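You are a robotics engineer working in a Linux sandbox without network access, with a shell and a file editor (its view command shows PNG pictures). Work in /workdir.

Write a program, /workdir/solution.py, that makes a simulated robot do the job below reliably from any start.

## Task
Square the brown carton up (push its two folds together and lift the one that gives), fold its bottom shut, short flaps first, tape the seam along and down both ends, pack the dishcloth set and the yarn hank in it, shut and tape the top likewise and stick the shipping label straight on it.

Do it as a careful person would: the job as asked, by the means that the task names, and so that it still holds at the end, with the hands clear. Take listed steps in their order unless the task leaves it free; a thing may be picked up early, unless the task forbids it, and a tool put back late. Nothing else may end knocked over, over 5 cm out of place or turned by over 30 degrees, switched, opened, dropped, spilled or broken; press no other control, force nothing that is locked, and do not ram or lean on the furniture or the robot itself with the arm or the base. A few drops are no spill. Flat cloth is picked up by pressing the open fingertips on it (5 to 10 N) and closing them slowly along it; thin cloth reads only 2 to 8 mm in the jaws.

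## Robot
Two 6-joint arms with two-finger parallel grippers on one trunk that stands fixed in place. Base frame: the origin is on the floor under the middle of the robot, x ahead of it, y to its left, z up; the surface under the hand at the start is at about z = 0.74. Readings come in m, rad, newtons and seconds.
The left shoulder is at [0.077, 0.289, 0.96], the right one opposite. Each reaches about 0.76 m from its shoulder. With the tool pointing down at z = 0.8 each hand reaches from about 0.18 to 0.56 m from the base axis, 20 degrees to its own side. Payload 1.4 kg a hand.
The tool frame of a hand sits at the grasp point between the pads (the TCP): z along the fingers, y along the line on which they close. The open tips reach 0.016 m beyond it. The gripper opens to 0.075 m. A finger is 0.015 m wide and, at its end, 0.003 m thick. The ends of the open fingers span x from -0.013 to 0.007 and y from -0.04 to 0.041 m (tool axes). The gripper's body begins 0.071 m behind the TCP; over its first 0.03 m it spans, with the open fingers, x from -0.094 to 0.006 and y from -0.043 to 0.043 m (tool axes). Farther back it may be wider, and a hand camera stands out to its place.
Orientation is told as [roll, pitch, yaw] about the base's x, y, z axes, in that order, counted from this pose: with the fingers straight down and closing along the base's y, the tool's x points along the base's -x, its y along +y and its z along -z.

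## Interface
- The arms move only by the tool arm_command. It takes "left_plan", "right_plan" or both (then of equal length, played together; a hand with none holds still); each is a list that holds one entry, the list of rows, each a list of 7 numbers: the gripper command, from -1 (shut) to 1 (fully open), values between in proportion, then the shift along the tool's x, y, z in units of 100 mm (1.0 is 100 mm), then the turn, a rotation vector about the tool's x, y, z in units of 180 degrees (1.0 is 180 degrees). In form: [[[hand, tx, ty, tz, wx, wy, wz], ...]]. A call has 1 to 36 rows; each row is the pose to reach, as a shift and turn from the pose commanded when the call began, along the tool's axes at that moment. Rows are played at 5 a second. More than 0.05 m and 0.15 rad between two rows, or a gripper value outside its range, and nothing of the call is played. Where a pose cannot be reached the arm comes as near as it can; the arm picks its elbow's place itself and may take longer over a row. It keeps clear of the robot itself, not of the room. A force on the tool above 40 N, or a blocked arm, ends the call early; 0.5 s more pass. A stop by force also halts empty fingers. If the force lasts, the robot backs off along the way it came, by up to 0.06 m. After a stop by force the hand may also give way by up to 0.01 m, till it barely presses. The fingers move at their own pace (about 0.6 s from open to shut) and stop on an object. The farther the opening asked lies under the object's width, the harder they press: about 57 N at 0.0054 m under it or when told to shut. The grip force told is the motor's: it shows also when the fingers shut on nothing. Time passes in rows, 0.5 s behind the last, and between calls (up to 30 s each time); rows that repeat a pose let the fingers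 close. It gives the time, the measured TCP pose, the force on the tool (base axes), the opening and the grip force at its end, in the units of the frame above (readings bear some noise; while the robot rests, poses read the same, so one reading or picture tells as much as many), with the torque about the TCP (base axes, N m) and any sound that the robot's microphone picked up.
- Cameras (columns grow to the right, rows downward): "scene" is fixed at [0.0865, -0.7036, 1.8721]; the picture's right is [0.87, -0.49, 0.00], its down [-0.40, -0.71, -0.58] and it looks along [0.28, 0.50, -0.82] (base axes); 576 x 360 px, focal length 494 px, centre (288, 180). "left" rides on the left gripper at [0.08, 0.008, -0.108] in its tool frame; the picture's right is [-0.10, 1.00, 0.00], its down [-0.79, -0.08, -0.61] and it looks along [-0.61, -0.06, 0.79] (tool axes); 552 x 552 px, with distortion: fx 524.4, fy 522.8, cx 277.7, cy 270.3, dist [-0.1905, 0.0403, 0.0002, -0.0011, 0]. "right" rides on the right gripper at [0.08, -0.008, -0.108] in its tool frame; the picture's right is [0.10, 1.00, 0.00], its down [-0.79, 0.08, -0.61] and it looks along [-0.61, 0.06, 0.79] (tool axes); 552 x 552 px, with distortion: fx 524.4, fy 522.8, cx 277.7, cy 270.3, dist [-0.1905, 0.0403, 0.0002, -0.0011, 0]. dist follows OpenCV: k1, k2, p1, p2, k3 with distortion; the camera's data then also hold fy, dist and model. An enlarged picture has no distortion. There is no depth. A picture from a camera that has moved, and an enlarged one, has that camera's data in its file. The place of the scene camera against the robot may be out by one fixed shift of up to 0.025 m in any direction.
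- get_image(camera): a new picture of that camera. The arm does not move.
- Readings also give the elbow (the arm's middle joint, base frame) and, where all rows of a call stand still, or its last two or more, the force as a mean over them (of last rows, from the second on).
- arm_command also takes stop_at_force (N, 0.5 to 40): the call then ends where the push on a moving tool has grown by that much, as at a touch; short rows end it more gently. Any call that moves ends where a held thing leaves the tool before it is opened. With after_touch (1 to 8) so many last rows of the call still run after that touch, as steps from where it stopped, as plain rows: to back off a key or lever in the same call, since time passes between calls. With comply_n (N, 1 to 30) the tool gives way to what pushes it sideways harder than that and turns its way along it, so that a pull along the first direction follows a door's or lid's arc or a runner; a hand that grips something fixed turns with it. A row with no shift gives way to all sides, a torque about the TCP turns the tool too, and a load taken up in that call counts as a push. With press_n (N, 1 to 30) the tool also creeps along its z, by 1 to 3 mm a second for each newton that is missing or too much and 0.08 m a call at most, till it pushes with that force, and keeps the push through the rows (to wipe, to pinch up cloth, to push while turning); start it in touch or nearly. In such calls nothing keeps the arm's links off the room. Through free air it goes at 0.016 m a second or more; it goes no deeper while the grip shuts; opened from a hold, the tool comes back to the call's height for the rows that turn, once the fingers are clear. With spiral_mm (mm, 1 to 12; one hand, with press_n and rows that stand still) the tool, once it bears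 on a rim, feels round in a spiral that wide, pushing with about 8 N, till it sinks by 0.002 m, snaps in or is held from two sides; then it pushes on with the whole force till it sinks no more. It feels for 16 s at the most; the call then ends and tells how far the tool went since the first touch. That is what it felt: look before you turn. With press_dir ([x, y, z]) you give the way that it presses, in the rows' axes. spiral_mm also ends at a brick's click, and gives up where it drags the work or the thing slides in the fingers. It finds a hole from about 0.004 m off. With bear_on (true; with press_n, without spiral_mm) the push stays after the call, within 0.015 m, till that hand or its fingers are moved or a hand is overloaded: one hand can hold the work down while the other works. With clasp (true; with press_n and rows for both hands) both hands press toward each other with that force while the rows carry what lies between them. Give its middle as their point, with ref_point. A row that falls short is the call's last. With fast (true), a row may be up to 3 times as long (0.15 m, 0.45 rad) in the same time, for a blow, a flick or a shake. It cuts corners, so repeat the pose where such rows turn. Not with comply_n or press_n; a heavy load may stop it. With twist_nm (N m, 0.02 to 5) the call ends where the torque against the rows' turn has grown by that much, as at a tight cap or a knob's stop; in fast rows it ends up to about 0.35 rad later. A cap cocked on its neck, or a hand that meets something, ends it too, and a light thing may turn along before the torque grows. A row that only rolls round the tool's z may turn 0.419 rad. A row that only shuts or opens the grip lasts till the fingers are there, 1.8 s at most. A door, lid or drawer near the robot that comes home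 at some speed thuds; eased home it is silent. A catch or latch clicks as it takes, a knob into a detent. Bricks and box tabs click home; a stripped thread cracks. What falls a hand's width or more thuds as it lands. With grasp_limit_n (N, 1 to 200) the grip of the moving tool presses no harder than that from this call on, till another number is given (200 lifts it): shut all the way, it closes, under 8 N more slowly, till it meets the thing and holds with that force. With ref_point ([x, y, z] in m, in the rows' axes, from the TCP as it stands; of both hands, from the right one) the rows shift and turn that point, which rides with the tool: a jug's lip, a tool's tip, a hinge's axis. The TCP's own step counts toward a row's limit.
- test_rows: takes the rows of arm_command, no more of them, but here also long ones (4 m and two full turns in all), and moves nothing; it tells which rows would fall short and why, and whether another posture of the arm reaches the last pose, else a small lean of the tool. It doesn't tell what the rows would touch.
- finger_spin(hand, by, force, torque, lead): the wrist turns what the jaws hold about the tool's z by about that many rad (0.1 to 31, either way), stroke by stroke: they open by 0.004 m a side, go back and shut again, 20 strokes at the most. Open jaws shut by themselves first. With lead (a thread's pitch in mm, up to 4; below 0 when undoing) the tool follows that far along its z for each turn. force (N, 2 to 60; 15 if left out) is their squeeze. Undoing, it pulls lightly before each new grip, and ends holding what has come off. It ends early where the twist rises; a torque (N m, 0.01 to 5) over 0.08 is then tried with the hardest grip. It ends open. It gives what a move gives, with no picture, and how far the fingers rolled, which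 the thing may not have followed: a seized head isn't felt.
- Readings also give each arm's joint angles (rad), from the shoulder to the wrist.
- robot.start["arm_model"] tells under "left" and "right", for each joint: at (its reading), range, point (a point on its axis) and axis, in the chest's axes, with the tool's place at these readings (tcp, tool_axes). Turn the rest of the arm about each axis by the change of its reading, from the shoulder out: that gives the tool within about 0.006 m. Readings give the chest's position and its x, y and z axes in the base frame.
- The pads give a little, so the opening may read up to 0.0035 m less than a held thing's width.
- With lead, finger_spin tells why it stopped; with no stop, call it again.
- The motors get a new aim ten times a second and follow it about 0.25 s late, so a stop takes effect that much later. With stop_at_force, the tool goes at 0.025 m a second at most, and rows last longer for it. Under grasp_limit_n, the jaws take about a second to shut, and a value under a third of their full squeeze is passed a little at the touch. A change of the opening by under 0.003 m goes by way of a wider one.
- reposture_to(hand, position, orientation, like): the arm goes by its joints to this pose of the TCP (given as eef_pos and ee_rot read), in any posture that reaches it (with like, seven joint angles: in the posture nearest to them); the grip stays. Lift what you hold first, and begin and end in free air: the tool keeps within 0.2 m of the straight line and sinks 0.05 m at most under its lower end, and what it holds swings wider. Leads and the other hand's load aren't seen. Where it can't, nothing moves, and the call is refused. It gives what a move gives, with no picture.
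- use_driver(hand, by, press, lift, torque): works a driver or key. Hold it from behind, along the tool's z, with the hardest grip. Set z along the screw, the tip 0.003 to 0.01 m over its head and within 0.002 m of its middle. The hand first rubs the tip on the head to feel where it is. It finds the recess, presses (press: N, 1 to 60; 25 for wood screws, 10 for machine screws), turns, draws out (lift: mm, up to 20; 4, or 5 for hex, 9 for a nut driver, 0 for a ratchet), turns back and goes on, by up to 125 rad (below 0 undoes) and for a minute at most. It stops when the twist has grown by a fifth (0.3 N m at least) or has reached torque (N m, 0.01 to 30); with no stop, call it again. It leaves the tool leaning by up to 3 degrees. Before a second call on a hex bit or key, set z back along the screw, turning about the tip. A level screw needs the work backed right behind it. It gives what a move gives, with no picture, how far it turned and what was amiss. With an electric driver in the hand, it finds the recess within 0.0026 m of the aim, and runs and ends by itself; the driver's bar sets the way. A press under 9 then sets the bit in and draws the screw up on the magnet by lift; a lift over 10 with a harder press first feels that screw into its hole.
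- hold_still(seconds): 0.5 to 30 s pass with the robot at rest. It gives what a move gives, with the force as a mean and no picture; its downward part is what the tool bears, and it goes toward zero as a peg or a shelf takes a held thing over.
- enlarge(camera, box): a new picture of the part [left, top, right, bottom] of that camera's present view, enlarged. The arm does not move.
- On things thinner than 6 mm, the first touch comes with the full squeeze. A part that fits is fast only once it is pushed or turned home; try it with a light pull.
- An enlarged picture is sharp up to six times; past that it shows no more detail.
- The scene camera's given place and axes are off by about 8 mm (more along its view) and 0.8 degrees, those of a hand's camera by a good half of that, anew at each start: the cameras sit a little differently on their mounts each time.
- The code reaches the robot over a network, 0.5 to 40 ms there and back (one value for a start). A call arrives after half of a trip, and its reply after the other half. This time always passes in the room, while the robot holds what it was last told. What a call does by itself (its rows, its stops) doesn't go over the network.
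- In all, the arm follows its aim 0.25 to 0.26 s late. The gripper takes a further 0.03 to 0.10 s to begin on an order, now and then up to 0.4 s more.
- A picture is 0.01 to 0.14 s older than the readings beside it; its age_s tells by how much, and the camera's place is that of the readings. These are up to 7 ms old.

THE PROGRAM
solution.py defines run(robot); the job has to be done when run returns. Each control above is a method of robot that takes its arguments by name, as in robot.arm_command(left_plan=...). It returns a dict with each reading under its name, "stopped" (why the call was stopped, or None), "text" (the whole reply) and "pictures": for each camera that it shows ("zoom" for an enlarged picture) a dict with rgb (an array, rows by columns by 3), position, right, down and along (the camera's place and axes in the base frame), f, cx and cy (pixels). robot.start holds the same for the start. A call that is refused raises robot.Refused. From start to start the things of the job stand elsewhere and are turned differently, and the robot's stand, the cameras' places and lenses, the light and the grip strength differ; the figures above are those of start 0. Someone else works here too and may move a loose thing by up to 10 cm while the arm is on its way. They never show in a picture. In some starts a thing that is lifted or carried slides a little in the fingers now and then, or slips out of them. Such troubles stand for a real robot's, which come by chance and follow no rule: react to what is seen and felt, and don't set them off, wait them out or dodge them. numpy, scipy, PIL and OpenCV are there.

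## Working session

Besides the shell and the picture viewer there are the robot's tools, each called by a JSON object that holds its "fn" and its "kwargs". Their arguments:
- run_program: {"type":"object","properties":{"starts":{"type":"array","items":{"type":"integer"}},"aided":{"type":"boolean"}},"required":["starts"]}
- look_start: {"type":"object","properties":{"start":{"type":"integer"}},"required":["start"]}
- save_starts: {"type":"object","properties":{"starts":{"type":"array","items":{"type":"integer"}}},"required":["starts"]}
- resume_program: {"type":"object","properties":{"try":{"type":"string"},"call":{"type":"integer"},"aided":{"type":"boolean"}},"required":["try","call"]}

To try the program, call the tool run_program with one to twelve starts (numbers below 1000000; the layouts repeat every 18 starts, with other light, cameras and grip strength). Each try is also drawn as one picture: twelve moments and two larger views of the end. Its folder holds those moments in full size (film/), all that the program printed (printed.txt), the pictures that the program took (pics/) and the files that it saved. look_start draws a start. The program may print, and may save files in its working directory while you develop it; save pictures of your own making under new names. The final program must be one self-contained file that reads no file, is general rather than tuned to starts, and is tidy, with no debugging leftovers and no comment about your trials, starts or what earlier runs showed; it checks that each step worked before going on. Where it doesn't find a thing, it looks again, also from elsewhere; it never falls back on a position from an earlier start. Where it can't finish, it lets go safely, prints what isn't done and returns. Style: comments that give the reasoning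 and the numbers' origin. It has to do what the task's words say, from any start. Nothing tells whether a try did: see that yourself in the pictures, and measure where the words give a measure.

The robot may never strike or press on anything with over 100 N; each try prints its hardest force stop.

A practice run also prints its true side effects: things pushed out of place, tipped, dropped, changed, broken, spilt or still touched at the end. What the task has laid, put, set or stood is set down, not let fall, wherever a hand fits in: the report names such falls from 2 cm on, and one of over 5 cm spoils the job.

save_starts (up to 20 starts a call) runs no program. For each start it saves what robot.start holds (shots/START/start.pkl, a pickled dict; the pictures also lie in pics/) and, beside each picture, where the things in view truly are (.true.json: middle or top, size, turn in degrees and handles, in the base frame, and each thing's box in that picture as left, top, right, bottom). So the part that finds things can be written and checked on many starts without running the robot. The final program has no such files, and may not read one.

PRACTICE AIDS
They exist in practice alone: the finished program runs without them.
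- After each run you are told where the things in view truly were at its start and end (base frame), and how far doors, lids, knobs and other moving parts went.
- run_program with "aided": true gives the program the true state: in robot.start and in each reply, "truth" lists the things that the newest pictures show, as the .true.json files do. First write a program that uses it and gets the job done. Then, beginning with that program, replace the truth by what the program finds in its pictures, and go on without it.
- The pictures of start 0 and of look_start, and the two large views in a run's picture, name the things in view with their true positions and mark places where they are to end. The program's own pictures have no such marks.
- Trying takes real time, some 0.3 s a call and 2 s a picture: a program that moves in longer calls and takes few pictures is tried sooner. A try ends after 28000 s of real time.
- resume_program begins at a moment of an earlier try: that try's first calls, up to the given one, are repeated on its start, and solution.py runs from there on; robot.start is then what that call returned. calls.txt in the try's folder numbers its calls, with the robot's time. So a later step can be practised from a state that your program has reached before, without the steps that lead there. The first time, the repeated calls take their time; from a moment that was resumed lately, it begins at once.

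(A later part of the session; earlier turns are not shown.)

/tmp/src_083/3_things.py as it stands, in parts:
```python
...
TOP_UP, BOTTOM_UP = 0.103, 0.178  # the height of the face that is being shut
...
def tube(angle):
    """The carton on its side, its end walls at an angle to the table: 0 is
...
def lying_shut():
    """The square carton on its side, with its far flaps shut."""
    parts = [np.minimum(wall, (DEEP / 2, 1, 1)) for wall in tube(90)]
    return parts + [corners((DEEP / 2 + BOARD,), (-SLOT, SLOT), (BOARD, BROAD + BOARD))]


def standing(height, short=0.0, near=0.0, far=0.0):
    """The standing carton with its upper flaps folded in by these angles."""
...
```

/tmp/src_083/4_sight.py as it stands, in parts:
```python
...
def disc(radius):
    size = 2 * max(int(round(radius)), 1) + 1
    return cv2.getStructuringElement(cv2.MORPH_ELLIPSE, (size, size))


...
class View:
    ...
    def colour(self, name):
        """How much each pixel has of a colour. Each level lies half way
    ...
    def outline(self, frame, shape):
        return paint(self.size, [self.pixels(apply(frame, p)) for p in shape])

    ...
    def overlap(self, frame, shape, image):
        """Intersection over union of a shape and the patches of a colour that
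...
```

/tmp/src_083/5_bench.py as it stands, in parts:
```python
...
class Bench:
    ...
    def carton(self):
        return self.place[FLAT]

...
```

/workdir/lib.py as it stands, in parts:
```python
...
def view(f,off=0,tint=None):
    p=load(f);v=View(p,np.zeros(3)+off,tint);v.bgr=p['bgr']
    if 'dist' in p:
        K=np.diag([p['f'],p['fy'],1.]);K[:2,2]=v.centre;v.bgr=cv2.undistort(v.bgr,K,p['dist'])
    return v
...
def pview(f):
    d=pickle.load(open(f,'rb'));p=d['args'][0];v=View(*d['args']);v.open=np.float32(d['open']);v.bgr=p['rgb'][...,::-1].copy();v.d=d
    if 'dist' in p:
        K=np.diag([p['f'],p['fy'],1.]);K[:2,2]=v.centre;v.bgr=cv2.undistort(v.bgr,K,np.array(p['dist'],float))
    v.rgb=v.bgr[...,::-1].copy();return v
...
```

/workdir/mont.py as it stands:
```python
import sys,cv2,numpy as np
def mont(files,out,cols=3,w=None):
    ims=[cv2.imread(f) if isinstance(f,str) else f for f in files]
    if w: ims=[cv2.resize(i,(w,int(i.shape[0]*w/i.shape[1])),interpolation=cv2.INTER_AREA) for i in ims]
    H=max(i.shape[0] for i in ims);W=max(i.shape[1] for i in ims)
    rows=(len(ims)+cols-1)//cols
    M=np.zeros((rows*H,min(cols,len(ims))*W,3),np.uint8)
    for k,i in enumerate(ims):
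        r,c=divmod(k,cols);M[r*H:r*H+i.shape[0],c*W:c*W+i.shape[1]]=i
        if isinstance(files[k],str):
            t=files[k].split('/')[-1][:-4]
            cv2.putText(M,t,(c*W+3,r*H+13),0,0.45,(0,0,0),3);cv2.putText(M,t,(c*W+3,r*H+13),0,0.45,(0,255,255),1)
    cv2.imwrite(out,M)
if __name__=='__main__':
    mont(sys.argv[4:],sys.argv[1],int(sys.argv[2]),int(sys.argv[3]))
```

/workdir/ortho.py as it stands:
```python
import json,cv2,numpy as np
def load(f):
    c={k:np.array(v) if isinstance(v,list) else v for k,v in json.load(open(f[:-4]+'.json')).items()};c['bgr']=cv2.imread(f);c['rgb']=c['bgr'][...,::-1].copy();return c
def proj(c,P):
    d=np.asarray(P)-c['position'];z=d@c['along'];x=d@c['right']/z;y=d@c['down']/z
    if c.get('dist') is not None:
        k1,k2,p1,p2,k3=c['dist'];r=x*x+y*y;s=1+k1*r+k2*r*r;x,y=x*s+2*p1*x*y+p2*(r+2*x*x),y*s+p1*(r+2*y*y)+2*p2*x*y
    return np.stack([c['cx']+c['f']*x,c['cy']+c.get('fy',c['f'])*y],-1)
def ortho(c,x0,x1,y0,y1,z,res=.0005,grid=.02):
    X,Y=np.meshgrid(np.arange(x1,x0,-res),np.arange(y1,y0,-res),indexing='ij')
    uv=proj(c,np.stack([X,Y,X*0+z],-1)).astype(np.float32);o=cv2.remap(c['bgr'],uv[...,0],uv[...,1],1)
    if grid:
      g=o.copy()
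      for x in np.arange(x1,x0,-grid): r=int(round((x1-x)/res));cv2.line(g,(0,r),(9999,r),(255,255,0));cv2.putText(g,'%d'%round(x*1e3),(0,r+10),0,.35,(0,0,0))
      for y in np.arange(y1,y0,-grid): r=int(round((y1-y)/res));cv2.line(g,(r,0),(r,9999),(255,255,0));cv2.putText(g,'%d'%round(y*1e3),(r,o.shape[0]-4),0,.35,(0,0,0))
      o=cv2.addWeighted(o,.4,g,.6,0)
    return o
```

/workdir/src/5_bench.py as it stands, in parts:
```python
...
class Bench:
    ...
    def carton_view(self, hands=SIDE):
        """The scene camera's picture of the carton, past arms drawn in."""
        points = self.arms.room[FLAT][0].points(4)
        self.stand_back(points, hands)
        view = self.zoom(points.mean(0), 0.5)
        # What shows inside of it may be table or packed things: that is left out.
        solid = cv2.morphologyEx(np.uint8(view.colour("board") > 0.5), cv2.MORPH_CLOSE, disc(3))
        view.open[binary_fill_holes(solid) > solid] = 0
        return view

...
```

View /workdir/v/a.png

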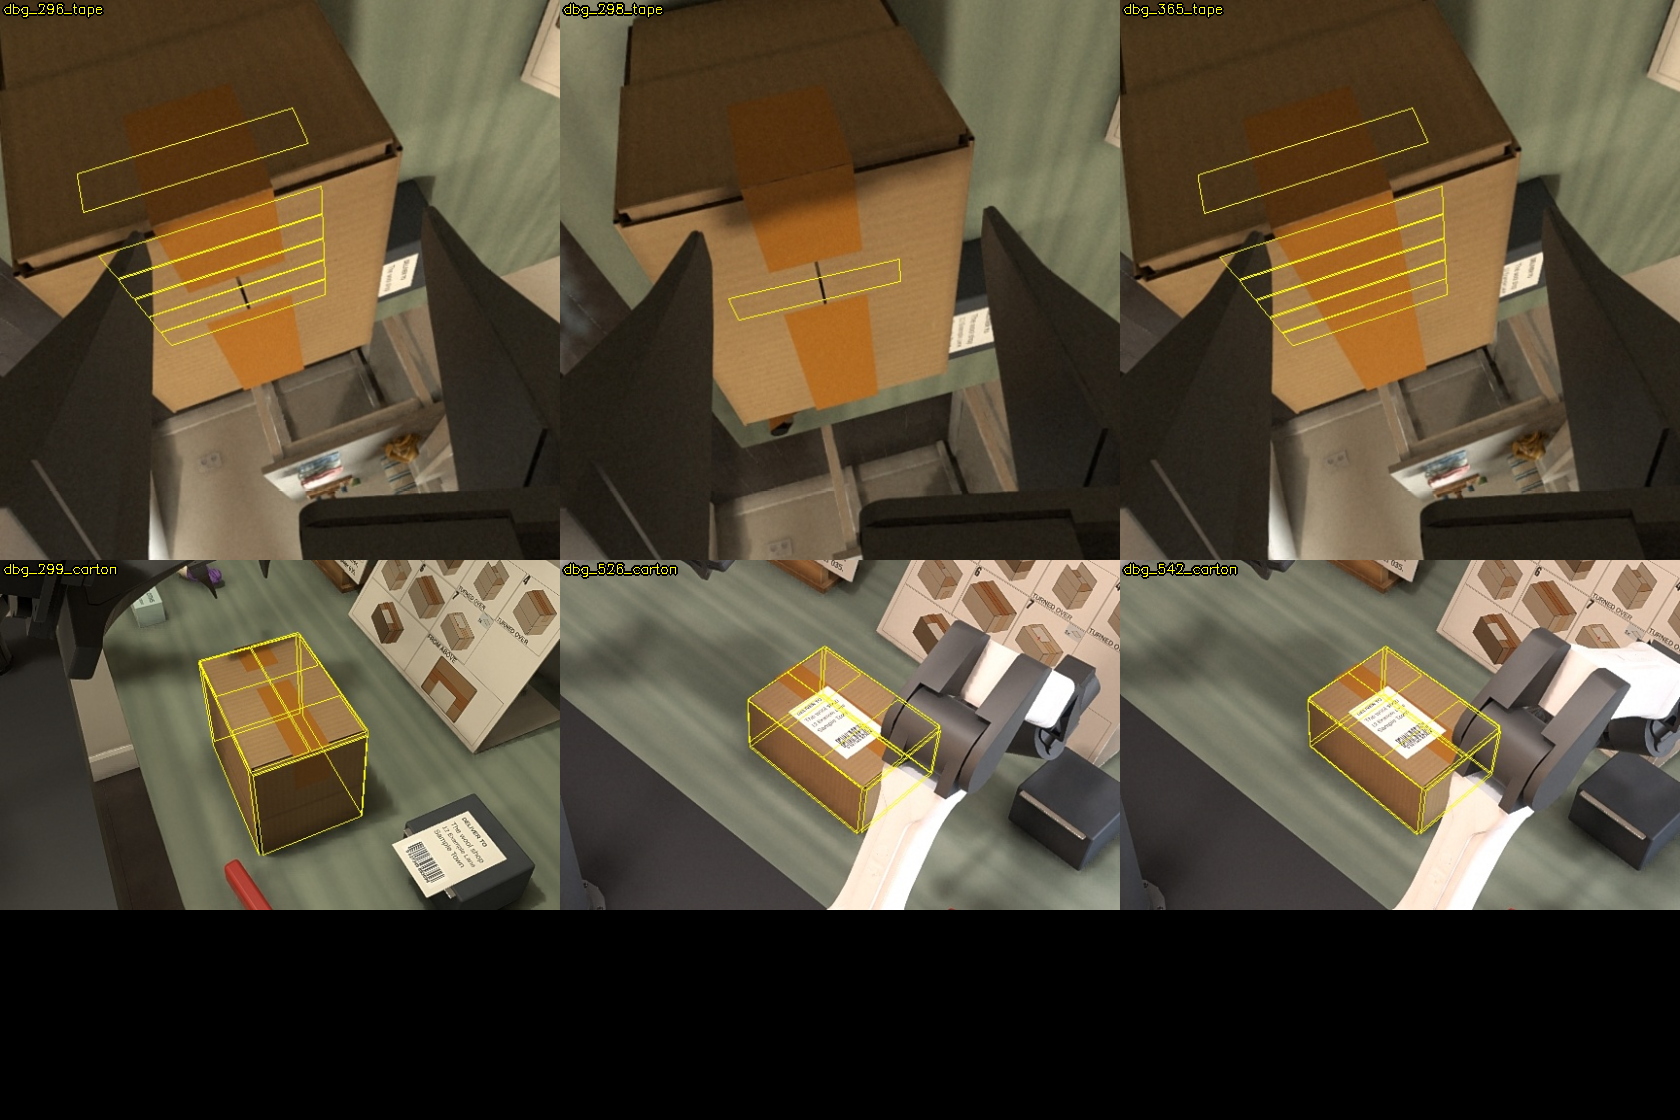

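```bash
cd /workdir && sed -n 217,320p src/8_tape.py | grep -v '# dev'; sed -n 223,252p src/5_bench.py | grep -v '# dev'; grep -h "lay:20..>roll.*heard.*snap" runs/07[3-6]*/out.txt runs/083*/out.txt | sed 's/.*lay:/lay:/; s/>.*heard//' | sort | uniq -c; grep -h "roll (0.012, 54, 0, -7)" runs/07[3-6]*/out.txt runs/083*/out.txt | sed 's/.*-7) \[ *//; s/\].*//' | awk '{print $3}' | sort -n | uniq -c | tr '\n' ';'
```

```text
class Labelling:
    """Sticks the label on as the leaflet shows it: lengthwise, on the near
    half of the top."""

    def __init__(self, arms, bench, handling):
        self.arms, self.bench, self.handling = arms, bench, handling
        self.spin = None

    def plan(self, spot):
        """Choose which way round to hold the label. Returns where near a spot
        the carton has to stand for that, out of the hand's way to the feeder."""
        def poses(spin):
            return self.bench.place[LABEL] @ label_way(spin)

        arms, (block,) = self.arms, self.arms.room.pop(FLAT)
        self.spin, = arms.choose(RIGHT, product(LABELLING_YAW), poses, 0.03, (LABEL, "arm"),
                                 lambda spin: spin / 400)
        arms.room[FLAT] = [block]
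        balls = arms.bulk(RIGHT, joints_of(RIGHT, poses(self.spin))[0], 0.03)
        goals = [at(y=y) @ spot @ rz(LABELLING_YAW[self.spin]) for y in np.arange(0, 0.09, 0.02)]
        return max(goals, key=lambda goal: min(
            Block(goal, block.low, block.high).gap(balls).min(), 0.012))

    @property
    def place(self):
        return self.bench.carton @ at(-0.02, 0, TOP_UP) @ rz(90)

    def pressing(self, x, rise=0.0, back=0.0):
        half_turn = rz(-90 - yaw_of(self.bench.carton) / 2)  # spares the wrist
        return self.place @ at(x) @ half_turn @ from_end(LEFT, 0, back, rise, 25, 15, -1)

    def dab(self, x, force):
        """Touch first and press then, so that the fingers do not strike."""
        self.arms.move({LEFT: [self.pressing(x)] * 2}, {LEFT: [(0, 0, -1), (0, 0, -force)]},
                       speed=0.035, dwell=0.6)

    def skew_in_hand(self, rise):
        """How the hanging label is turned between the pads, which slope at 32
        degrees. Its weight bends it some 7 degrees more."""
        def sheet(droop):
            return [[apply(ry(droop) @ at(LABEL_LONG), LABEL_SHEET)]]

        view, pads = self.bench.look(LEFT), at(-LABEL_LONG) @ ry(32)
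        frame, white = self.place @ at(z=rise) @ pads, view.colour("white")
        seen, droop = view.fit(frame, sheet, [white], (7,))
        off = inverse(frame) @ seen
        if view.judge(seen, sheet(*droop)[0], white)[1] < 0.5:
            raise Setback("the label is not in the fingers")
        # A turn of under 3 degrees is within what the picture can tell, and
        # a far different droop means that something hides an edge.
        plain = abs(yaw_of(off)) > 3 and abs(droop[0] - 7) < 12
        return pads @ rz(yaw_of(off) * plain) @ inverse(pads)

    def take(self):
        arms, bench = self.arms, self.bench
        grasp = Grasp([(0, label_way(self.spin))], 0.03, (-1, 0.004), FULL_GRIP)
        hold = self.handling.take(LABEL, grasp)
        bench.note(LABEL, bench.place[LABEL])  # the feeder stays
        arms.move({RIGHT: bench.place[LABEL] @ at(-0.02, 0, 0.1) @ hold}, speed=0.05)
        arms.load[RIGHT] = Load(LABEL, [(0, 0, 0.065, 0.05)])

    def lay(self):
        """The right hand lowers the label till its far end lies on the top,
        and lets go once the left one has pressed that end on."""
        arms, bench, skew = self.arms, self.bench, at()

        def laying(x, rise):
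            return self.place @ at(x, 0, rise) @ inverse(skew) @ label_hold(self.spin, 58)

        arms.travel(LEFT, self.pressing(0, 0.1, back=0.13), WIDE)  # to look between the fingers
        arms.travel(RIGHT, laying(0, 0.1))
        bench.confirm_carton()
        skew = self.skew_in_hand(0.1)
        arms.move({RIGHT: [laying(0, 0.1), laying(0, 0.018)]}, jaws={LEFT: 0.04}, speed=0.03)
        arms.move({LEFT: self.pressing(0.03, 0.03)}, speed=0.05)
        self.dab(0.03, 6)
        self.handling.release(RIGHT, 0.015)
        arms.move({RIGHT: [laying(-0.045, 0.033), laying(-0.07, 0.07)]}, speed=0.04)

    def press_on(self):
        arms = self.arms
        for x in (0.0, -0.04, 0.04):
            arms.move({LEFT: [arms.aim[LEFT], raised(arms.aim[LEFT], 0.025)]})
            arms.travel(LEFT, self.pressing(x, 0.025), 0.04)
            self.dab(x, 8)
        arms.move({LEFT: [arms.aim[LEFT], raised(arms.aim[LEFT], 0.06)]})

    def straight(self):
        """Whether the label lies flat on the top, in line with its edges."""
        self.bench.stand_back(self.arms.room[FLAT][0].points(4))
        view = self.bench.zoom(self.place[:3, 3], 0.35)
        white = view.colour("white")
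        seen, _ = view.fit(self.place, lambda: [[LABEL_SHEET]], [white])
        off = inverse(self.place) @ seen
        return (view.judge(seen, [LABEL_SHEET], white)[1] > 0.75
                and apart(off, at()) < 0.03 and abs(yaw_of(off)) < 7)


        return best

    def see_carton(self, *angles, **shapes):
        """Measure where the carton is, in the shape that was last noted or in
        the best of some others; returns that shape's name and its angles."""
        shapes = shapes or {"noted": self.shape.copy}
        overlap, frame, name, bent = self._fit_carton(self.carton_view(), shapes, angles)
        if overlap < 0.8:
            raise Setback("the carton does not look as it should")
        self.note_carton(frame, shapes[name](*bent))
        return name, *bent

    def confirm_carton(self):
        """Look past the hands, which are about to touch the carton, whether it
        has been moved while they were on their way."""
        view = self.carton_view(hands=())
        overlap = view.overlap(self.carton, self.shape, view.colour("board"))
        if overlap < 0.88 and view.judge(self.carton, self.shape, view.open)[0] > 0.45:
            better, frame, *_ = self._fit_carton(view, {"noted": self.shape.copy})
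            # What the hands hide can mislead: a place where a clear look has
            # not found the carton since is not believed a second time.
            news = min(apart(frame, self.carton), apart(frame, self.suspected)) > 0.012
            if news and better > max(overlap + 0.06, 0.85):
                self.suspected = frame
                raise Setback("the carton has been moved")

    def survey(self):
        """Find everything roughly, calibrate, and find everything exactly."""
      1 lay:2002 rip, snap, rip
      8 lay:2002 snap, rip
      1 lay:2002 snap, rip, rip
     19 lay:2003 snap
      1 lay:2008 rip, snap, rip, rip
      8 lay:2008 snap, rip
      1 lay:2011 rip, rip, snap, rip
     10 lay:2011 rip, snap, rip
      2 lay:2015 rip, snap
     20 lay:2015 snap
      2 lay:2017 rip, rip, snap, rip
      9 lay:2017 rip, snap, rip
     10 lay:2017 snap, rip
      1 lay:2021 rip, snap
     25 lay:2021 snap
      1 lay:2023 rip, snap, rip
      1 lay:2023 rip, snap, rip, rip
     10 lay:2023 snap, rip
      2 lay:2026 rip, rip, snap, rip
     10 lay:2026 rip, snap, rip
      1 lay:2029 snap, rip
      1 lay:2030 rip, snap
     23 lay:2030 snap
      1 lay:2032 rip, rip, snap, rip
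     11 lay:2032 rip, snap, rip
      1 lay:2036 rip, snap
     24 lay:2036 snap
      1 0.007;      2 0.008;      6 0.009;     10 0.01;     13 0.011;     15 0.012;      7 0.013;     17 0.014;     14 0.015;     12 0.016;      9 0.017;      5 0.018;      3 0.019;      2 0.02;      1 0.021;
```

```bash
cd /workdir && cat > /tmp/t4.py <<'EOF'
import sys; sys.path.insert(0,'/workdir')
from lib import *
sh=standing(TOP_UP,90,90,90)
for d in sorted(glob.glob('runs/083*')+glob.glob('runs/07[456]*')):
    fs=sorted(glob.glob(d+'/dbg_*carton.pkl'))
    for f in fs[-2:] if d.endswith('083_start70') else fs[-1:]:
        v=pview(f); fr=v.d['frames'][0]; b=v.colour('board'); o=v.overlap(fr,sh,b)
        solid=cv2.morphologyEx(np.uint8(b>0.5),cv2.MORPH_CLOSE,disc(3))
        solid[v.outline(fr,sh)>v.open]=1
        v.open[binary_fill_holes(solid)>solid]=0
        n=v.overlap(fr,sh,b)
        if min(o,n)<0.93 or abs(o-n)>0.01: print(f[5:],round(o,3),round(n,3))
EOF
python3 /tmp/t4.py; grep -n "def outline" -A8 src/4_sight.py; grep -n "^def paint" -A10 src/4_sight.py
```

```text
074_start54/dbg_250_carton.pkl 0.518 0.518
075_start65/dbg_436_carton.pkl 0.823 0.823
075_start67/dbg_648_carton.pkl 0.761 0.761
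075_start70/dbg_580_carton.pkl 0.744 0.744
076_start67/dbg_527_carton.pkl 0.928 0.928
083_start70/dbg_526_carton.pkl 0.754 0.984
125:    def outline(self, frame, shape):
126-        return paint(self.size, [self.pixels(apply(frame, p)) for p in shape])
127-
128-    def judge(self, frame, shape, image):
129-        """The share of a shape that can be seen, and the share of that which
130-        has the colour."""
131-        points = np.vstack([(2 * a + b) / 3 for part in shape for a in part for b in part])
132-        seen = self.outline(frame, shape) * self.open
133-        return (self.sample(self.open, apply(frame, [points])).mean(),
13:def paint(size, outlines):
14-    """A mask of the convex hulls of these sets of pixel positions."""
15-    mask = np.zeros(size, np.uint8)
16-    for pixels in outlines:
17-        hull = cv2.convexHull(np.int32(16 * np.clip(pixels, -9999, 9999)))
18-        cv2.fillConvexPoly(mask, hull, 1, shift=4)
19-    return mask
20-
21-
22-def given_pose(picture):
23-    """The camera's frame (right, down, along) as the picture's data tell it."""
```

```bash
cd /workdir && cat > /tmp/t4.py <<'EOF'
import sys; sys.path.insert(0,'/workdir')
from lib import *
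from multiprocessing import Pool
def one(f):
    v=pview(f); fr=v.d['frames'][0]; b=v.colour('board')
    S=[tube(90),lying_shut()]+[standing(h,*a) for h in(TOP_UP,BOTTOM_UP) for a in((),(68,),(87,52,52),(90,90,90))]
    o=np.array([v.overlap(fr,s,b) for s in S]); sh=S[o.argmax()]
    solid=cv2.morphologyEx(np.uint8(b>0.5),cv2.MORPH_CLOSE,disc(3))
    solid[v.outline(fr,sh)>v.open]=1
    v.open[binary_fill_holes(solid)>solid]=0
    n=np.array([v.overlap(fr,s,b) for s in S])
    m=lambda x:x[o.argmax()]-np.delete(x,o.argmax()).max()
    return f[5:],o.argmax(),round(o.max(),3),round(n[o.argmax()],3),round(m(o),3),round(m(n),3)
with Pool(2) as p: R=p.map(one,sorted(glob.glob('runs/083*/dbg_*carton.pkl')+glob.glob('runs/076*/dbg_*carton.pkl')))
print(len(R))
for r in [r for r in R if abs(r[2]-r[3])>0.01 or r[5]<r[4]-0.005][:15]: print(*r)
EOF
python3 /tmp/t4.py
```

```text
705
076_start75/dbg_397_carton.pkl 8 0.838 0.936 0.002 -0.028
076_start85/dbg_359_carton.pkl 9 0.87 0.959 0.004 0.004
083_start70/dbg_304_carton.pkl 2 0.92 0.941 0.007 0.006
083_start70/dbg_316_carton.pkl 9 0.957 0.984 0.009 0.009
083_start70/dbg_324_carton.pkl 9 0.96 0.984 0.009 0.01
083_start70/dbg_526_carton.pkl 5 0.754 0.984 0.029 0.051
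083_start88/dbg_392_carton.pkl 3 0.806 0.972 0.1 0.142
083_start93/dbg_382_carton.pkl 6 0.738 0.868 0.085 -0.072
083_start93/dbg_407_carton.pkl 3 0.883 0.978 0.021 0.025
083_start96/dbg_353_carton.pkl 3 0.688 0.962 0.002 0.004
083_start96/dbg_367_carton.pkl 2 0.783 0.957 0.001 -0.0
```

```bash
cd /workdir && cat > /tmp/e.py <<'EOF'
import sys; sys.path.insert(0,'/workdir'); from ed import *
sub(5,'''        # What shows inside of it may be table or packed things: that is left out.
        solid = cv2.morphologyEx(np.uint8(view.colour("board") > 0.5), cv2.MORPH_CLOSE, disc(3))
''','''        # What shows within it may be table, packed things or label: that is left out.
        solid = cv2.morphologyEx(np.uint8(view.colour("board") > 0.5), cv2.MORPH_CLOSE, disc(3))
        solid[view.outline(self.carton, self.shape) > view.open] = 1  # behind an arm
''')
EOF
python3 /tmp/e.py; grep -n "self.shape\b" src/*.py | cut -c1-150; grep -n "carton_view\|confirm_carton" src/[5-9]*.py | cut -c1-120; grep -E "^\[(353|367)\]" runs/083_start96/out.txt | cut -c1-120
```

```text
src/5_bench.py:87:        self.shape = THINGS[FLAT].looks[0][1]  # the carton's, as it was last seen
src/5_bench.py:194:        self.place[FLAT], self.shape = frame, shape
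src/5_bench.py:204:        solid[view.outline(self.carton, self.shape) > view.open] = 1  # behind an arm
src/5_bench.py:218:                noted = np.array_equal(np.vstack(shape_of(*angles)), np.vstack(self.shape))
src/5_bench.py:230:        shapes = shapes or {"noted": self.shape.copy}
src/5_bench.py:241:        overlap = view.overlap(self.carton, self.shape, view.colour("board"))
src/5_bench.py:242:        dbg('confirm %.2f' % overlap, 'seen %.2f' % view.judge(self.carton, self.shape, view.open)[0])  # dev
src/5_bench.py:243:        if overlap < 0.88 and view.judge(self.carton, self.shape, view.open)[0] > 0.45:
src/5_bench.py:244:            better, frame, *_ = self._fit_carton(view, {"noted": self.shape.copy})
src/5_bench.py:197:    def carton_view(self, hands=SIDE):
src/5_bench.py:231:        overlap, frame, name, bent = self._fit_carton(self.carton_view(), shapes, angles)
src/5_bench.py:237:    def confirm_carton(self):
src/5_bench.py:240:        view = self.carton_view(hands=())
src/6_handling.py:158:        bench.confirm_carton()
src/7_carton.py:99:        self.bench.confirm_carton()
src/7_carton.py:146:        self.bench.confirm_carton()
src/7_carton.py:200:        self.bench.confirm_carton()
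src/7_carton.py:239:        self.bench.confirm_carton()
src/7_carton.py:286:        self.bench.confirm_carton()
src/8_tape.py:101:        self.bench.confirm_carton()
src/8_tape.py:289:        bench.confirm_carton()
[353] confirm 0.68 seen 0.47
[353] carton (0.405, 0.053, 3.3) noted [] iou 0.684 0.685 0.684 0.685 0.307 T wall - b[-,-,-,-] t[-,-,-,-]
[367] confirm 0.78 seen 0.75
[367] carton (0.408, 0.052, 2.3) noted [] iou 0.783 0.783 0.783 0.783 0.783 T wall - b[-,-,-,-] t[-,-,-,-]
```

```bash
cd /workdir && python3 build.py final; wc -l solution.py; awk 'length>100' solution.py | wc -l; grep -nE "\bdev\b|dbg|snap\(|inhand|true\(|open\(|pickle|truth" solution.py | head; grep -niE "#.*(\btrial|\bstart [0-9]|\bruns?\b|earlier|practice|showed|tried|observed)" solution.py | cut -c1-140; sed -n 1,34p solution.py; python3 -m pyflakes solution.py 2>&1 | head -5
```

```text
UNKNOWN start __init__ 304
UNKNOWN lastindex _play 491
UNKNOWN start __init__ 1059
UNKNOWN start __init__ 1063
2401 solution.py
0
698:# The gun lies on its side plate; its x runs from the handle's middle to the nose.
701:# The label's half sizes and height. Its x runs from its free edge into the
954:        turns = (0, 180) if name == CLOTHS else (0,)  # its sides' print runs the other way
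"""Make up a flat carton, tape its bottom, pack it, tape its top and label it.

The arms and cameras are first calibrated on the leaflet's print. Things are
found by laying their known shapes on the colours in a picture. Every step of
the job (see Job.steps) begins with a look and checks its own effect, and one
that went wrong is done again from what is then seen.

Lengths are in metres and forces in newtons. Joint angles are in radians, all
other angles in degrees. A pose is a 4 x 4 matrix in the base frame.
"""
import re
from contextlib import suppress
from dataclasses import dataclass
from functools import partial
from itertools import product

import cv2
import numpy as np
from scipy.ndimage import binary_fill_holes
from scipy.optimize import least_squares, minimize
from scipy.spatial import cKDTree
from scipy.spatial.transform import Rotation

LEFT, RIGHT = "left", "right"
SIDE, OTHER = {LEFT: 1, RIGHT: -1}, {LEFT: RIGHT, RIGHT: LEFT}
TABLE = 0.74
WIDE = 0.075  # the jaws' full opening


class Setback(Exception):
    """A step did not have the effect that it should have had."""


# ------------------------------------------------------------------ geometry
python3.13: No module named pyflakes
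```

{"fn": "run_program", "kwargs": {"starts": [97,98,99,100,101,102,103,104,105,106,107,108]}}

```text
start 97: the program ran to its end; ended at 1329 s after 558 calls; force stops 0; side effects: none; picture: runs/084_start97/film.png
truly, at the start (base frame, m): brown carton middle [0.452, 0.047, 0.742], turned -98.0 degrees; dishcloth set middle [0.335, 0.306, 0.765], turned 99.0 degrees; brown carton inside top [0.408, 0.053, 0.819], turned -98.0 degrees; yarn hank middle [0.547, 0.298, 0.766], turned -123.0 degrees; shipping label middle [0.554, -0.345, 0.815], turned -73.0 degrees; brown carton back bottom flap middle [0.343, -0.089, 0.751], turned to 0.0 degrees (shut 90.0, open 0.0); brown carton back wall middle [0.431, -0.101, 0.751], turned to 178.0 degrees (shut 90.0, open 0.0); brown carton front bottom flap middle [0.365, 0.06, 0.742], turned to 0.0 degrees (shut 90.0, open 0.0); brown carton back top flap middle [0.519, -0.114, 0.751], turned to 0.0 degrees (shut 90.0, open 0.0); brown carton left bottom flap middle [0.373, 0.094, 0.749], turned to 0.0 degrees (shut 90.0, open 0.0); brown carton left wall middle [0.457, 0.082, 0.749], turned to 2.0 degrees (shut 90.0, open 0.0); red tape gun middle [0.41, -0.351, 0.769], turned -89.0 degrees; brown carton front top flap middle [0.54, 0.034, 0.742], turned to 0.0 degrees (shut 90.0, open 0.0); brown carton left top flap middle [0.542, 0.07, 0.749], turned to 0.0 degrees (shut 90.0, open 0.0); label feeder middle [0.579, -0.337, 0.777], turned -73.0 degrees
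truly, at the end (base frame, m): brown carton middle [0.498, -0.023, 0.792], turned -92.0 degrees; shipping label middle [0.402, -0.022, 0.845], turned -3.0 degrees; brown carton left top flap middle [0.424, 0.053, 0.839], turned to 89.9 degrees (shut 90.0, open 0.0); brown carton back top flap middle [0.383, -0.019, 0.843], turned to 90.2 degrees (shut 90.0, open 0.0); brown carton left wall middle [0.425, 0.091, 0.792], turned to 89.9 degrees (shut 90.0, open 0.0); brown carton front top flap middle [0.46, -0.022, 0.843], turned to 90.1 degrees (shut 90.0, open 0.0); brown carton back wall middle [0.345, -0.018, 0.792], turned to 90.1 degrees (shut 90.0, open 0.0); brown carton right top flap middle [0.419, -0.094, 0.839], turned to 89.9 degrees (shut 90.0, open 0.0); brown carton right wall middle [0.418, -0.132, 0.792], turned to 89.9 degrees (shut 90.0, open 0.0)
truly, parts that move: brown carton back bottom flap turns from 90 (shut) to 0 (open) degrees: 0 at the start, 0 to 90.3 on the way, 90 at the end; brown carton back wall turns from 90 (shut) to 0 (open) degrees: 178 at the start, 45 to 178 on the way, 90.1 at the end; brown carton front bottom flap turns from 90 (shut) to 0 (open) degrees: 0 at the start, 0 to 90.3 on the way, 90 at the end; brown carton back top flap turns from 90 (shut) to 0 (open) degrees: 0 at the start, -2.2 to 90.3 on the way, 90.2 at the end; brown carton left bottom flap turns from 90 (shut) to 0 (open) degrees: 0 at the start, 0 to 114.4 on the way, 89.7 at the end; brown carton left wall turns from 90 (shut) to 0 (open) degrees: 2 at the start, 2 to 135 on the way, 89.9 at the end; brown carton front top flap turns from 90 (shut) to 0 (open) degrees: 0 at the start, -2.6 to 90.3 on the way, 90.1 at the end; brown carton left top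 flap turns from 90 (shut) to 0 (open) degrees: 0 at the start, 0 to 117.8 on the way, 89.9 at the end
Setback: the gun has turned in the fingers
Setback: the gun has turned in the fingers
Setback: stopped in row 5 (left hand): the held thing left the tool; the commanded pose is now the measured one
The carton is packed, taped and labelled.

start 98: the program ran to its end; ended at 1162 s after 495 calls; force stops 0; side effects: none; picture: runs/084_start98/film.png
truly, at the start (base frame, m): brown carton middle [0.404, 0.012, 0.742], turned -95.0 degrees; dishcloth set middle [0.371, 0.301, 0.765], turned 106.0 degrees; brown carton inside top [0.359, 0.015, 0.818], turned -95.0 degrees; yarn hank middle [0.545, 0.319, 0.766], turned 142.0 degrees; shipping label middle [0.522, -0.42, 0.815], turned -108.0 degrees; brown carton back bottom flap middle [0.302, -0.13, 0.751], turned to 0.0 degrees (shut 90.0, open 0.0); brown carton back wall middle [0.39, -0.138, 0.751], turned to 178.0 degrees (shut 90.0, open 0.0); brown carton left bottom flap middle [0.322, 0.054, 0.748], turned to 0.0 degrees (shut 90.0, open 0.0); brown carton left wall middle [0.407, 0.046, 0.748], turned to 2.0 degrees (shut 90.0, open 0.0); brown carton front bottom flap middle [0.315, 0.019, 0.742], turned to 0.0 degrees (shut 90.0, open 0.0); brown carton back top flap middle [0.479, -0.146, 0.751], turned to 0.0 degrees (shut 90.0, open 0.0); brown carton left top flap middle [0.491, 0.039, 0.748], turned to 0.0 degrees (shut 90.0, open 0.0); brown carton front top flap middle [0.492, 0.004, 0.742], turned to 0.0 degrees (shut 90.0, open 0.0); label feeder middle [0.547, -0.427, 0.777], turned -108.0 degrees; red tape gun middle [0.358, -0.497, 0.769], turned -85.0 degrees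; carton leaflet middle [0.732, -0.106, 0.873], turned -90.0 degrees
truly, at the end (base frame, m): brown carton middle [0.495, -0.06, 0.792], turned -120.0 degrees; dishcloth set middle [0.39, -0.007, 0.772], turned 61.0 degrees; shipping label middle [0.4, -0.015, 0.845], turned -29.0 degrees; brown carton left top flap middle [0.465, 0.042, 0.839], turned to 89.8 degrees (shut 90.0, open 0.0); brown carton back top flap middle [0.394, -0.003, 0.843], turned to 90.1 degrees (shut 90.0, open 0.0); brown carton front top flap middle [0.461, -0.041, 0.843], turned to 90.1 degrees (shut 90.0, open 0.0); brown carton back wall middle [0.361, 0.016, 0.792], turned to 90.2 degrees (shut 90.0, open 0.0); brown carton left wall middle [0.484, 0.075, 0.792], turned to 89.8 degrees (shut 90.0, open 0.0); brown carton right top flap middle [0.391, -0.086, 0.839], turned to 89.8 degrees (shut 90.0, open 0.0); brown carton right wall middle [0.372, -0.119, 0.792], turned to 89.8 degrees (shut 90.0, open 0.0); carton leaflet middle [0.732, -0.106, 0.873], turned -90.0 degrees
truly, parts that move: brown carton back bottom flap turns from 90 (shut) to 0 (open) degrees: 0 at the start, 0 to 90.3 on the way, 90 at the end; brown carton back wall turns from 90 (shut) to 0 (open) degrees: 178 at the start, 45 to 178 on the way, 90.2 at the end; brown carton left bottom flap turns from 90 (shut) to 0 (open) degrees: 0 at the start, 0 to 115.7 on the way, 89.7 at the end; brown carton left wall turns from 90 (shut) to 0 (open) degrees: 2 at the start, 2 to 135 on the way, 89.8 at the end; brown carton front bottom flap turns from 90 (shut) to 0 (open) degrees: 0 at the start, 0 to 90.3 on the way, 90 at the end; brown carton back top flap turns from 90 (shut) to 0 (open) degrees: 0 at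 the start, -3.2 to 90.3 on the way, 90.1 at the end; brown carton left top flap turns from 90 (shut) to 0 (open) degrees: 0 at the start, 0 to 116.7 on the way, 89.8 at the end; brown carton front top flap turns from 90 (shut) to 0 (open) degrees: 0 at the start, -3.1 to 90.3 on the way, 90.1 at the end
The carton is packed, taped and labelled.

start 99: the program ran to its end; ended at 1211 s after 505 calls; force stops 0; side effects: none; picture: runs/084_start99/film.png
truly, at the start (base frame, m): brown carton middle [0.397, 0.096, 0.742], turned 17.0 degrees; dishcloth set middle [0.369, 0.485, 0.765], turned 158.0 degrees; brown carton inside top [0.411, 0.054, 0.818], turned 17.0 degrees; yarn hank middle [0.605, 0.467, 0.766], turned -172.0 degrees; shipping label middle [0.601, -0.263, 0.815], turned -115.0 degrees; brown carton left bottom flap middle [0.389, 0.005, 0.748], turned to 0.0 degrees (shut 90.0, open 0.0); brown carton left wall middle [0.364, 0.086, 0.748], turned to 2.0 degrees (shut 90.0, open 0.0); brown carton front bottom flap middle [0.424, 0.012, 0.742], turned to 0.0 degrees (shut 90.0, open 0.0); brown carton left top flap middle [0.339, 0.167, 0.748], turned to 0.0 degrees (shut 90.0, open 0.0); brown carton front top flap middle [0.371, 0.181, 0.742], turned to 0.0 degrees (shut 90.0, open 0.0); brown carton back bottom flap middle [0.567, 0.056, 0.751], turned to 0.0 degrees (shut 90.0, open 0.0); brown carton back wall middle [0.541, 0.141, 0.751], turned to 178.0 degrees (shut 90.0, open 0.0); brown carton back top flap middle [0.515, 0.226, 0.751], turned to 0.0 degrees (shut 90.0, open 0.0); red tape gun middle [0.427, -0.321, 0.769], turned -90.0 degrees
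truly, at the end (base frame, m): brown carton middle [0.489, 0.011, 0.792], turned -117.0 degrees; dishcloth set middle [0.381, 0.057, 0.772], turned 64.0 degrees; shipping label middle [0.395, 0.055, 0.845], turned -26.0 degrees; brown carton right top flap middle [0.388, -0.02, 0.839], turned to 89.8 degrees (shut 90.0, open 0.0); brown carton right wall middle [0.37, -0.054, 0.792], turned to 89.9 degrees (shut 90.0, open 0.0); brown carton back top flap middle [0.386, 0.063, 0.843], turned to 90.1 degrees (shut 90.0, open 0.0); brown carton front top flap middle [0.455, 0.028, 0.843], turned to 90.1 degrees (shut 90.0, open 0.0); brown carton back wall middle [0.352, 0.08, 0.792], turned to 90.1 degrees (shut 90.0, open 0.0); brown carton left top flap middle [0.454, 0.111, 0.839], turned to 89.8 degrees (shut 90.0, open 0.0); brown carton left wall middle [0.471, 0.145, 0.792], turned to 89.9 degrees (shut 90.0, open 0.0); red tape gun middle [0.432, -0.323, 0.769], turned -87.0 degrees; label feeder middle [0.624, -0.274, 0.777], turned -115.0 degrees
truly, parts that move: brown carton left bottom flap turns from 90 (shut) to 0 (open) degrees: 0 at the start, 0 to 114.9 on the way, 89.7 at the end; brown carton left wall turns from 90 (shut) to 0 (open) degrees: 2 at the start, 2 to 135 on the way, 89.9 at the end; brown carton front bottom flap turns from 90 (shut) to 0 (open) degrees: 0 at the start, 0 to 90.3 on the way, 90 at the end; brown carton left top flap turns from 90 (shut) to 0 (open) degrees: 0 at the start, -1.1 to 114.3 on the way, 89.8 at the end; brown carton front top flap turns from 90 (shut) to 0 (open) degrees: 0 at the start, -3.4 to 90.3 on the way, 90.1 at the end; brown carton back bottom flap turns from 90 (shut) to 0 (open) degrees: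 0 at the start, 0 to 90.3 on the way, 90 at the end; brown carton back wall turns from 90 (shut) to 0 (open) degrees: 178 at the start, 45 to 178 on the way, 90.1 at the end; brown carton back top flap turns from 90 (shut) to 0 (open) degrees: 0 at the start, -2.9 to 90.3 on the way, 90.1 at the end
The carton is packed, taped and labelled.

start 100: the program ran to its end; ended at 1132 s after 480 calls; force stops 0; side effects: none; picture: runs/084_start100/film.png
truly, at the start (base frame, m): brown carton middle [0.413, -0.035, 0.742], turned -90.0 degrees; dishcloth set middle [0.346, 0.227, 0.765], turned -68.0 degrees; brown carton inside top [0.368, -0.035, 0.818], turned -90.0 degrees; yarn hank middle [0.506, 0.326, 0.766], turned -78.0 degrees; shipping label middle [0.538, -0.46, 0.815], turned -90.0 degrees; brown carton back bottom flap middle [0.324, -0.185, 0.751], turned to 0.0 degrees (shut 90.0, open 0.0); brown carton right bottom flap middle [0.328, -0.22, 0.744], turned to -0.0 degrees (shut 90.0, open 0.0); brown carton back wall middle [0.413, -0.185, 0.751], turned to 178.0 degrees (shut 90.0, open 0.0); brown carton left bottom flap middle [0.328, 0.0, 0.748], turned to 0.0 degrees (shut 90.0, open 0.0); brown carton front bottom flap middle [0.324, -0.035, 0.742], turned to 0.0 degrees (shut 90.0, open 0.0); brown carton right wall middle [0.413, -0.22, 0.744], turned to 2.0 degrees (shut 90.0, open 0.0); brown carton left wall middle [0.413, 0.0, 0.748], turned to 2.0 degrees (shut 90.0, open 0.0); brown carton back top flap middle [0.502, -0.185, 0.751], turned to 0.0 degrees (shut 90.0, open 0.0); brown carton left top flap middle [0.498, 0.0, 0.748], turned to 0.0 degrees (shut 90.0, open 0.0); brown carton front top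 flap middle [0.502, -0.035, 0.742], turned to 0.0 degrees (shut 90.0, open 0.0); red tape gun middle [0.347, -0.484, 0.769], turned -80.0 degrees
truly, at the end (base frame, m): brown carton middle [0.499, -0.024, 0.792], turned -93.0 degrees; shipping label middle [0.402, -0.023, 0.845], turned -5.0 degrees; brown carton left top flap middle [0.427, 0.054, 0.839], turned to 89.9 degrees (shut 90.0, open 0.0); brown carton back top flap middle [0.384, -0.018, 0.843], turned to 90.2 degrees (shut 90.0, open 0.0); brown carton left wall middle [0.429, 0.092, 0.792], turned to 89.5 degrees (shut 90.0, open 0.0); brown carton front top flap middle [0.461, -0.022, 0.843], turned to 90.2 degrees (shut 90.0, open 0.0); brown carton back wall middle [0.346, -0.016, 0.792], turned to 90.5 degrees (shut 90.0, open 0.0); brown carton right top flap middle [0.418, -0.093, 0.839], turned to 89.9 degrees (shut 90.0, open 0.0); brown carton right wall middle [0.416, -0.132, 0.792], turned to 89.5 degrees (shut 90.0, open 0.0)
truly, parts that move: brown carton back bottom flap turns from 90 (shut) to 0 (open) degrees: 0 at the start, 0 to 90.3 on the way, 90 at the end; brown carton right bottom flap turns from 90 (shut) to 0 (open) degrees: -0 at the start, -0 to 109.9 on the way, 89.7 at the end; brown carton back wall turns from 90 (shut) to 0 (open) degrees: 178 at the start, 45 to 178 on the way, 90.5 at the end; brown carton left bottom flap turns from 90 (shut) to 0 (open) degrees: 0 at the start, 0 to 114.4 on the way, 89.7 at the end; brown carton front bottom flap turns from 90 (shut) to 0 (open) degrees: 0 at the start, -1.5 to 90.3 on the way, 90 at the end; brown carton right wall turns from 90 (shut) to 0 (open) degrees: 2 at the start, 2 to 135 on the way, 89.5 at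 the end; brown carton left wall turns from 90 (shut) to 0 (open) degrees: 2 at the start, 2 to 135 on the way, 89.5 at the end; brown carton back top flap turns from 90 (shut) to 0 (open) degrees: 0 at the start, -2.3 to 90.3 on the way, 90.2 at the end
The carton is packed, taped and labelled.

start 101: the program ran to its end; ended at 1339 s after 575 calls; force stops 0; side effects: none; picture: runs/084_start101/film.png
truly, at the start (base frame, m): brown carton middle [0.389, 0.113, 0.742], turned -83.0 degrees; dishcloth set middle [0.468, 0.358, 0.765], turned 38.0 degrees; brown carton inside top [0.344, 0.108, 0.818], turned -83.0 degrees; yarn hank middle [0.617, 0.159, 0.766], turned -98.0 degrees; shipping label middle [0.558, -0.256, 0.815], turned -98.0 degrees; brown carton back bottom flap middle [0.319, -0.046, 0.751], turned to 0.0 degrees (shut 90.0, open 0.0); brown carton right bottom flap middle [0.327, -0.081, 0.744], turned to -0.0 degrees (shut 90.0, open 0.0); brown carton back wall middle [0.407, -0.036, 0.751], turned to 178.0 degrees (shut 90.0, open 0.0); brown carton right wall middle [0.411, -0.071, 0.744], turned to 2.0 degrees (shut 90.0, open 0.0); brown carton front bottom flap middle [0.301, 0.102, 0.742], turned to 0.0 degrees (shut 90.0, open 0.0); brown carton left bottom flap middle [0.3, 0.138, 0.748], turned to 0.0 degrees (shut 90.0, open 0.0); brown carton left wall middle [0.384, 0.148, 0.748], turned to 2.0 degrees (shut 90.0, open 0.0); brown carton back top flap middle [0.495, -0.025, 0.751], turned to 0.0 degrees (shut 90.0, open 0.0); brown carton left top flap middle [0.469, 0.158, 0.748], turned to 0.0 degrees (shut 90.0, open 0.0); brown carton front top flap middle [0.477, 0.124, 0.742], turned to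 0.0 degrees (shut 90.0, open 0.0); red tape gun middle [0.403, -0.376, 0.769], turned -101.0 degrees
truly, at the end (base frame, m): brown carton middle [0.502, -0.016, 0.792], turned -93.0 degrees; shipping label middle [0.397, -0.016, 0.845], turned -3.0 degrees; brown carton left top flap middle [0.43, 0.06, 0.839], turned to 89.9 degrees (shut 90.0, open 0.0); brown carton back top flap middle [0.386, -0.013, 0.843], turned to 90.2 degrees (shut 90.0, open 0.0); brown carton left wall middle [0.431, 0.098, 0.792], turned to 88.8 degrees (shut 90.0, open 0.0); brown carton front top flap middle [0.464, -0.014, 0.843], turned to 90.2 degrees (shut 90.0, open 0.0); brown carton back wall middle [0.348, -0.011, 0.792], turned to 91.2 degrees (shut 90.0, open 0.0); brown carton right top flap middle [0.421, -0.087, 0.839], turned to 89.9 degrees (shut 90.0, open 0.0); brown carton right wall middle [0.419, -0.125, 0.792], turned to 88.8 degrees (shut 90.0, open 0.0)
truly, parts that move: brown carton back bottom flap turns from 90 (shut) to 0 (open) degrees: 0 at the start, 0 to 90.3 on the way, 90 at the end; brown carton right bottom flap turns from 90 (shut) to 0 (open) degrees: -0 at the start, -0 to 114.8 on the way, 89.7 at the end; brown carton back wall turns from 90 (shut) to 0 (open) degrees: 178 at the start, 45 to 178 on the way, 91.2 at the end; brown carton right wall turns from 90 (shut) to 0 (open) degrees: 2 at the start, 2 to 135 on the way, 88.8 at the end; brown carton front bottom flap turns from 90 (shut) to 0 (open) degrees: 0 at the start, -1.9 to 90.3 on the way, 90 at the end; brown carton left bottom flap turns from 90 (shut) to 0 (open) degrees: 0 at the start, 0 to 116.3 on the way, 89.7 at the end; brown carton left wall turns from 90 (shut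) to 0 (open) degrees: 2 at the start, 2 to 135 on the way, 88.8 at the end; brown carton back top flap turns from 90 (shut) to 0 (open) degrees: 0 at the start, -2.4 to 90.3 on the way, 90.2 at the end
Setback: stopped in row 2 (right hand): the arm was blocked (hand on something outside); the commanded pose is now the measured one
The carton is packed, taped and labelled.

start 102: the program ran to its end; ended at 1135 s after 483 calls; force stops 0; side effects: none; picture: runs/084_start102/film.png
truly, at the start (base frame, m): brown carton middle [0.493, 0.097, 0.742], turned -80.0 degrees; dishcloth set middle [0.361, 0.397, 0.765], turned 120.0 degrees; brown carton inside top [0.449, 0.09, 0.818], turned -80.0 degrees; yarn hank middle [0.565, 0.361, 0.766], turned 33.0 degrees; shipping label middle [0.544, -0.306, 0.815], turned -71.0 degrees; brown carton back bottom flap middle [0.43, -0.066, 0.751], turned to 0.0 degrees (shut 90.0, open 0.0); brown carton front bottom flap middle [0.405, 0.082, 0.742], turned to 0.0 degrees (shut 90.0, open 0.0); brown carton back wall middle [0.518, -0.051, 0.751], turned to 178.0 degrees (shut 90.0, open 0.0); brown carton left bottom flap middle [0.403, 0.117, 0.748], turned to 0.0 degrees (shut 90.0, open 0.0); red tape gun middle [0.367, -0.307, 0.769], turned -87.0 degrees; brown carton left wall middle [0.487, 0.132, 0.748], turned to 2.0 degrees (shut 90.0, open 0.0); brown carton back top flap middle [0.605, -0.036, 0.751], turned to 0.0 degrees (shut 90.0, open 0.0); brown carton left top flap middle [0.571, 0.146, 0.748], turned to 0.0 degrees (shut 90.0, open 0.0); label feeder middle [0.569, -0.298, 0.777], turned -71.0 degrees; brown carton front top flap middle [0.581, 0.112, 0.742], turned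 to 0.0 degrees (shut 90.0, open 0.0)
truly, at the end (base frame, m): brown carton middle [0.493, -0.007, 0.792], turned -90.0 degrees; shipping label middle [0.398, -0.011, 0.845], turned 0.0 degrees; brown carton left top flap middle [0.416, 0.066, 0.839], turned to 89.9 degrees (shut 90.0, open 0.0); brown carton back top flap middle [0.378, -0.008, 0.843], turned to 90.2 degrees (shut 90.0, open 0.0); brown carton left wall middle [0.416, 0.104, 0.792], turned to 89.9 degrees (shut 90.0, open 0.0); brown carton front top flap middle [0.455, -0.007, 0.843], turned to 90.1 degrees (shut 90.0, open 0.0); brown carton back wall middle [0.34, -0.008, 0.792], turned to 90.1 degrees (shut 90.0, open 0.0); brown carton right top flap middle [0.417, -0.081, 0.839], turned to 89.9 degrees (shut 90.0, open 0.0); brown carton right wall middle [0.417, -0.119, 0.792], turned to 89.9 degrees (shut 90.0, open 0.0); red tape gun middle [0.365, -0.311, 0.769], turned -87.0 degrees
truly, parts that move: brown carton back bottom flap turns from 90 (shut) to 0 (open) degrees: 0 at the start, 0 to 90.3 on the way, 90 at the end; brown carton front bottom flap turns from 90 (shut) to 0 (open) degrees: 0 at the start, 0 to 90.3 on the way, 90 at the end; brown carton back wall turns from 90 (shut) to 0 (open) degrees: 178 at the start, 45 to 178 on the way, 90.1 at the end; brown carton left bottom flap turns from 90 (shut) to 0 (open) degrees: 0 at the start, 0 to 114.6 on the way, 89.7 at the end; brown carton left wall turns from 90 (shut) to 0 (open) degrees: 2 at the start, 2 to 135 on the way, 89.9 at the end; brown carton back top flap turns from 90 (shut) to 0 (open) degrees: 0 at the start, -1.5 to 90.3 on the way, 90.2 at the end; brown carton left top flap turns from 90 (shut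) to 0 (open) degrees: 0 at the start, 0 to 116.6 on the way, 89.9 at the end; brown carton front top flap turns from 90 (shut) to 0 (open) degrees: 0 at the start, -3.7 to 90.3 on the way, 90.1 at the end
The carton is packed, taped and labelled.

start 103: the program ran to its end; ended at 929 s after 392 calls; force stops 0; side effects: none; picture: runs/084_start103/film.png
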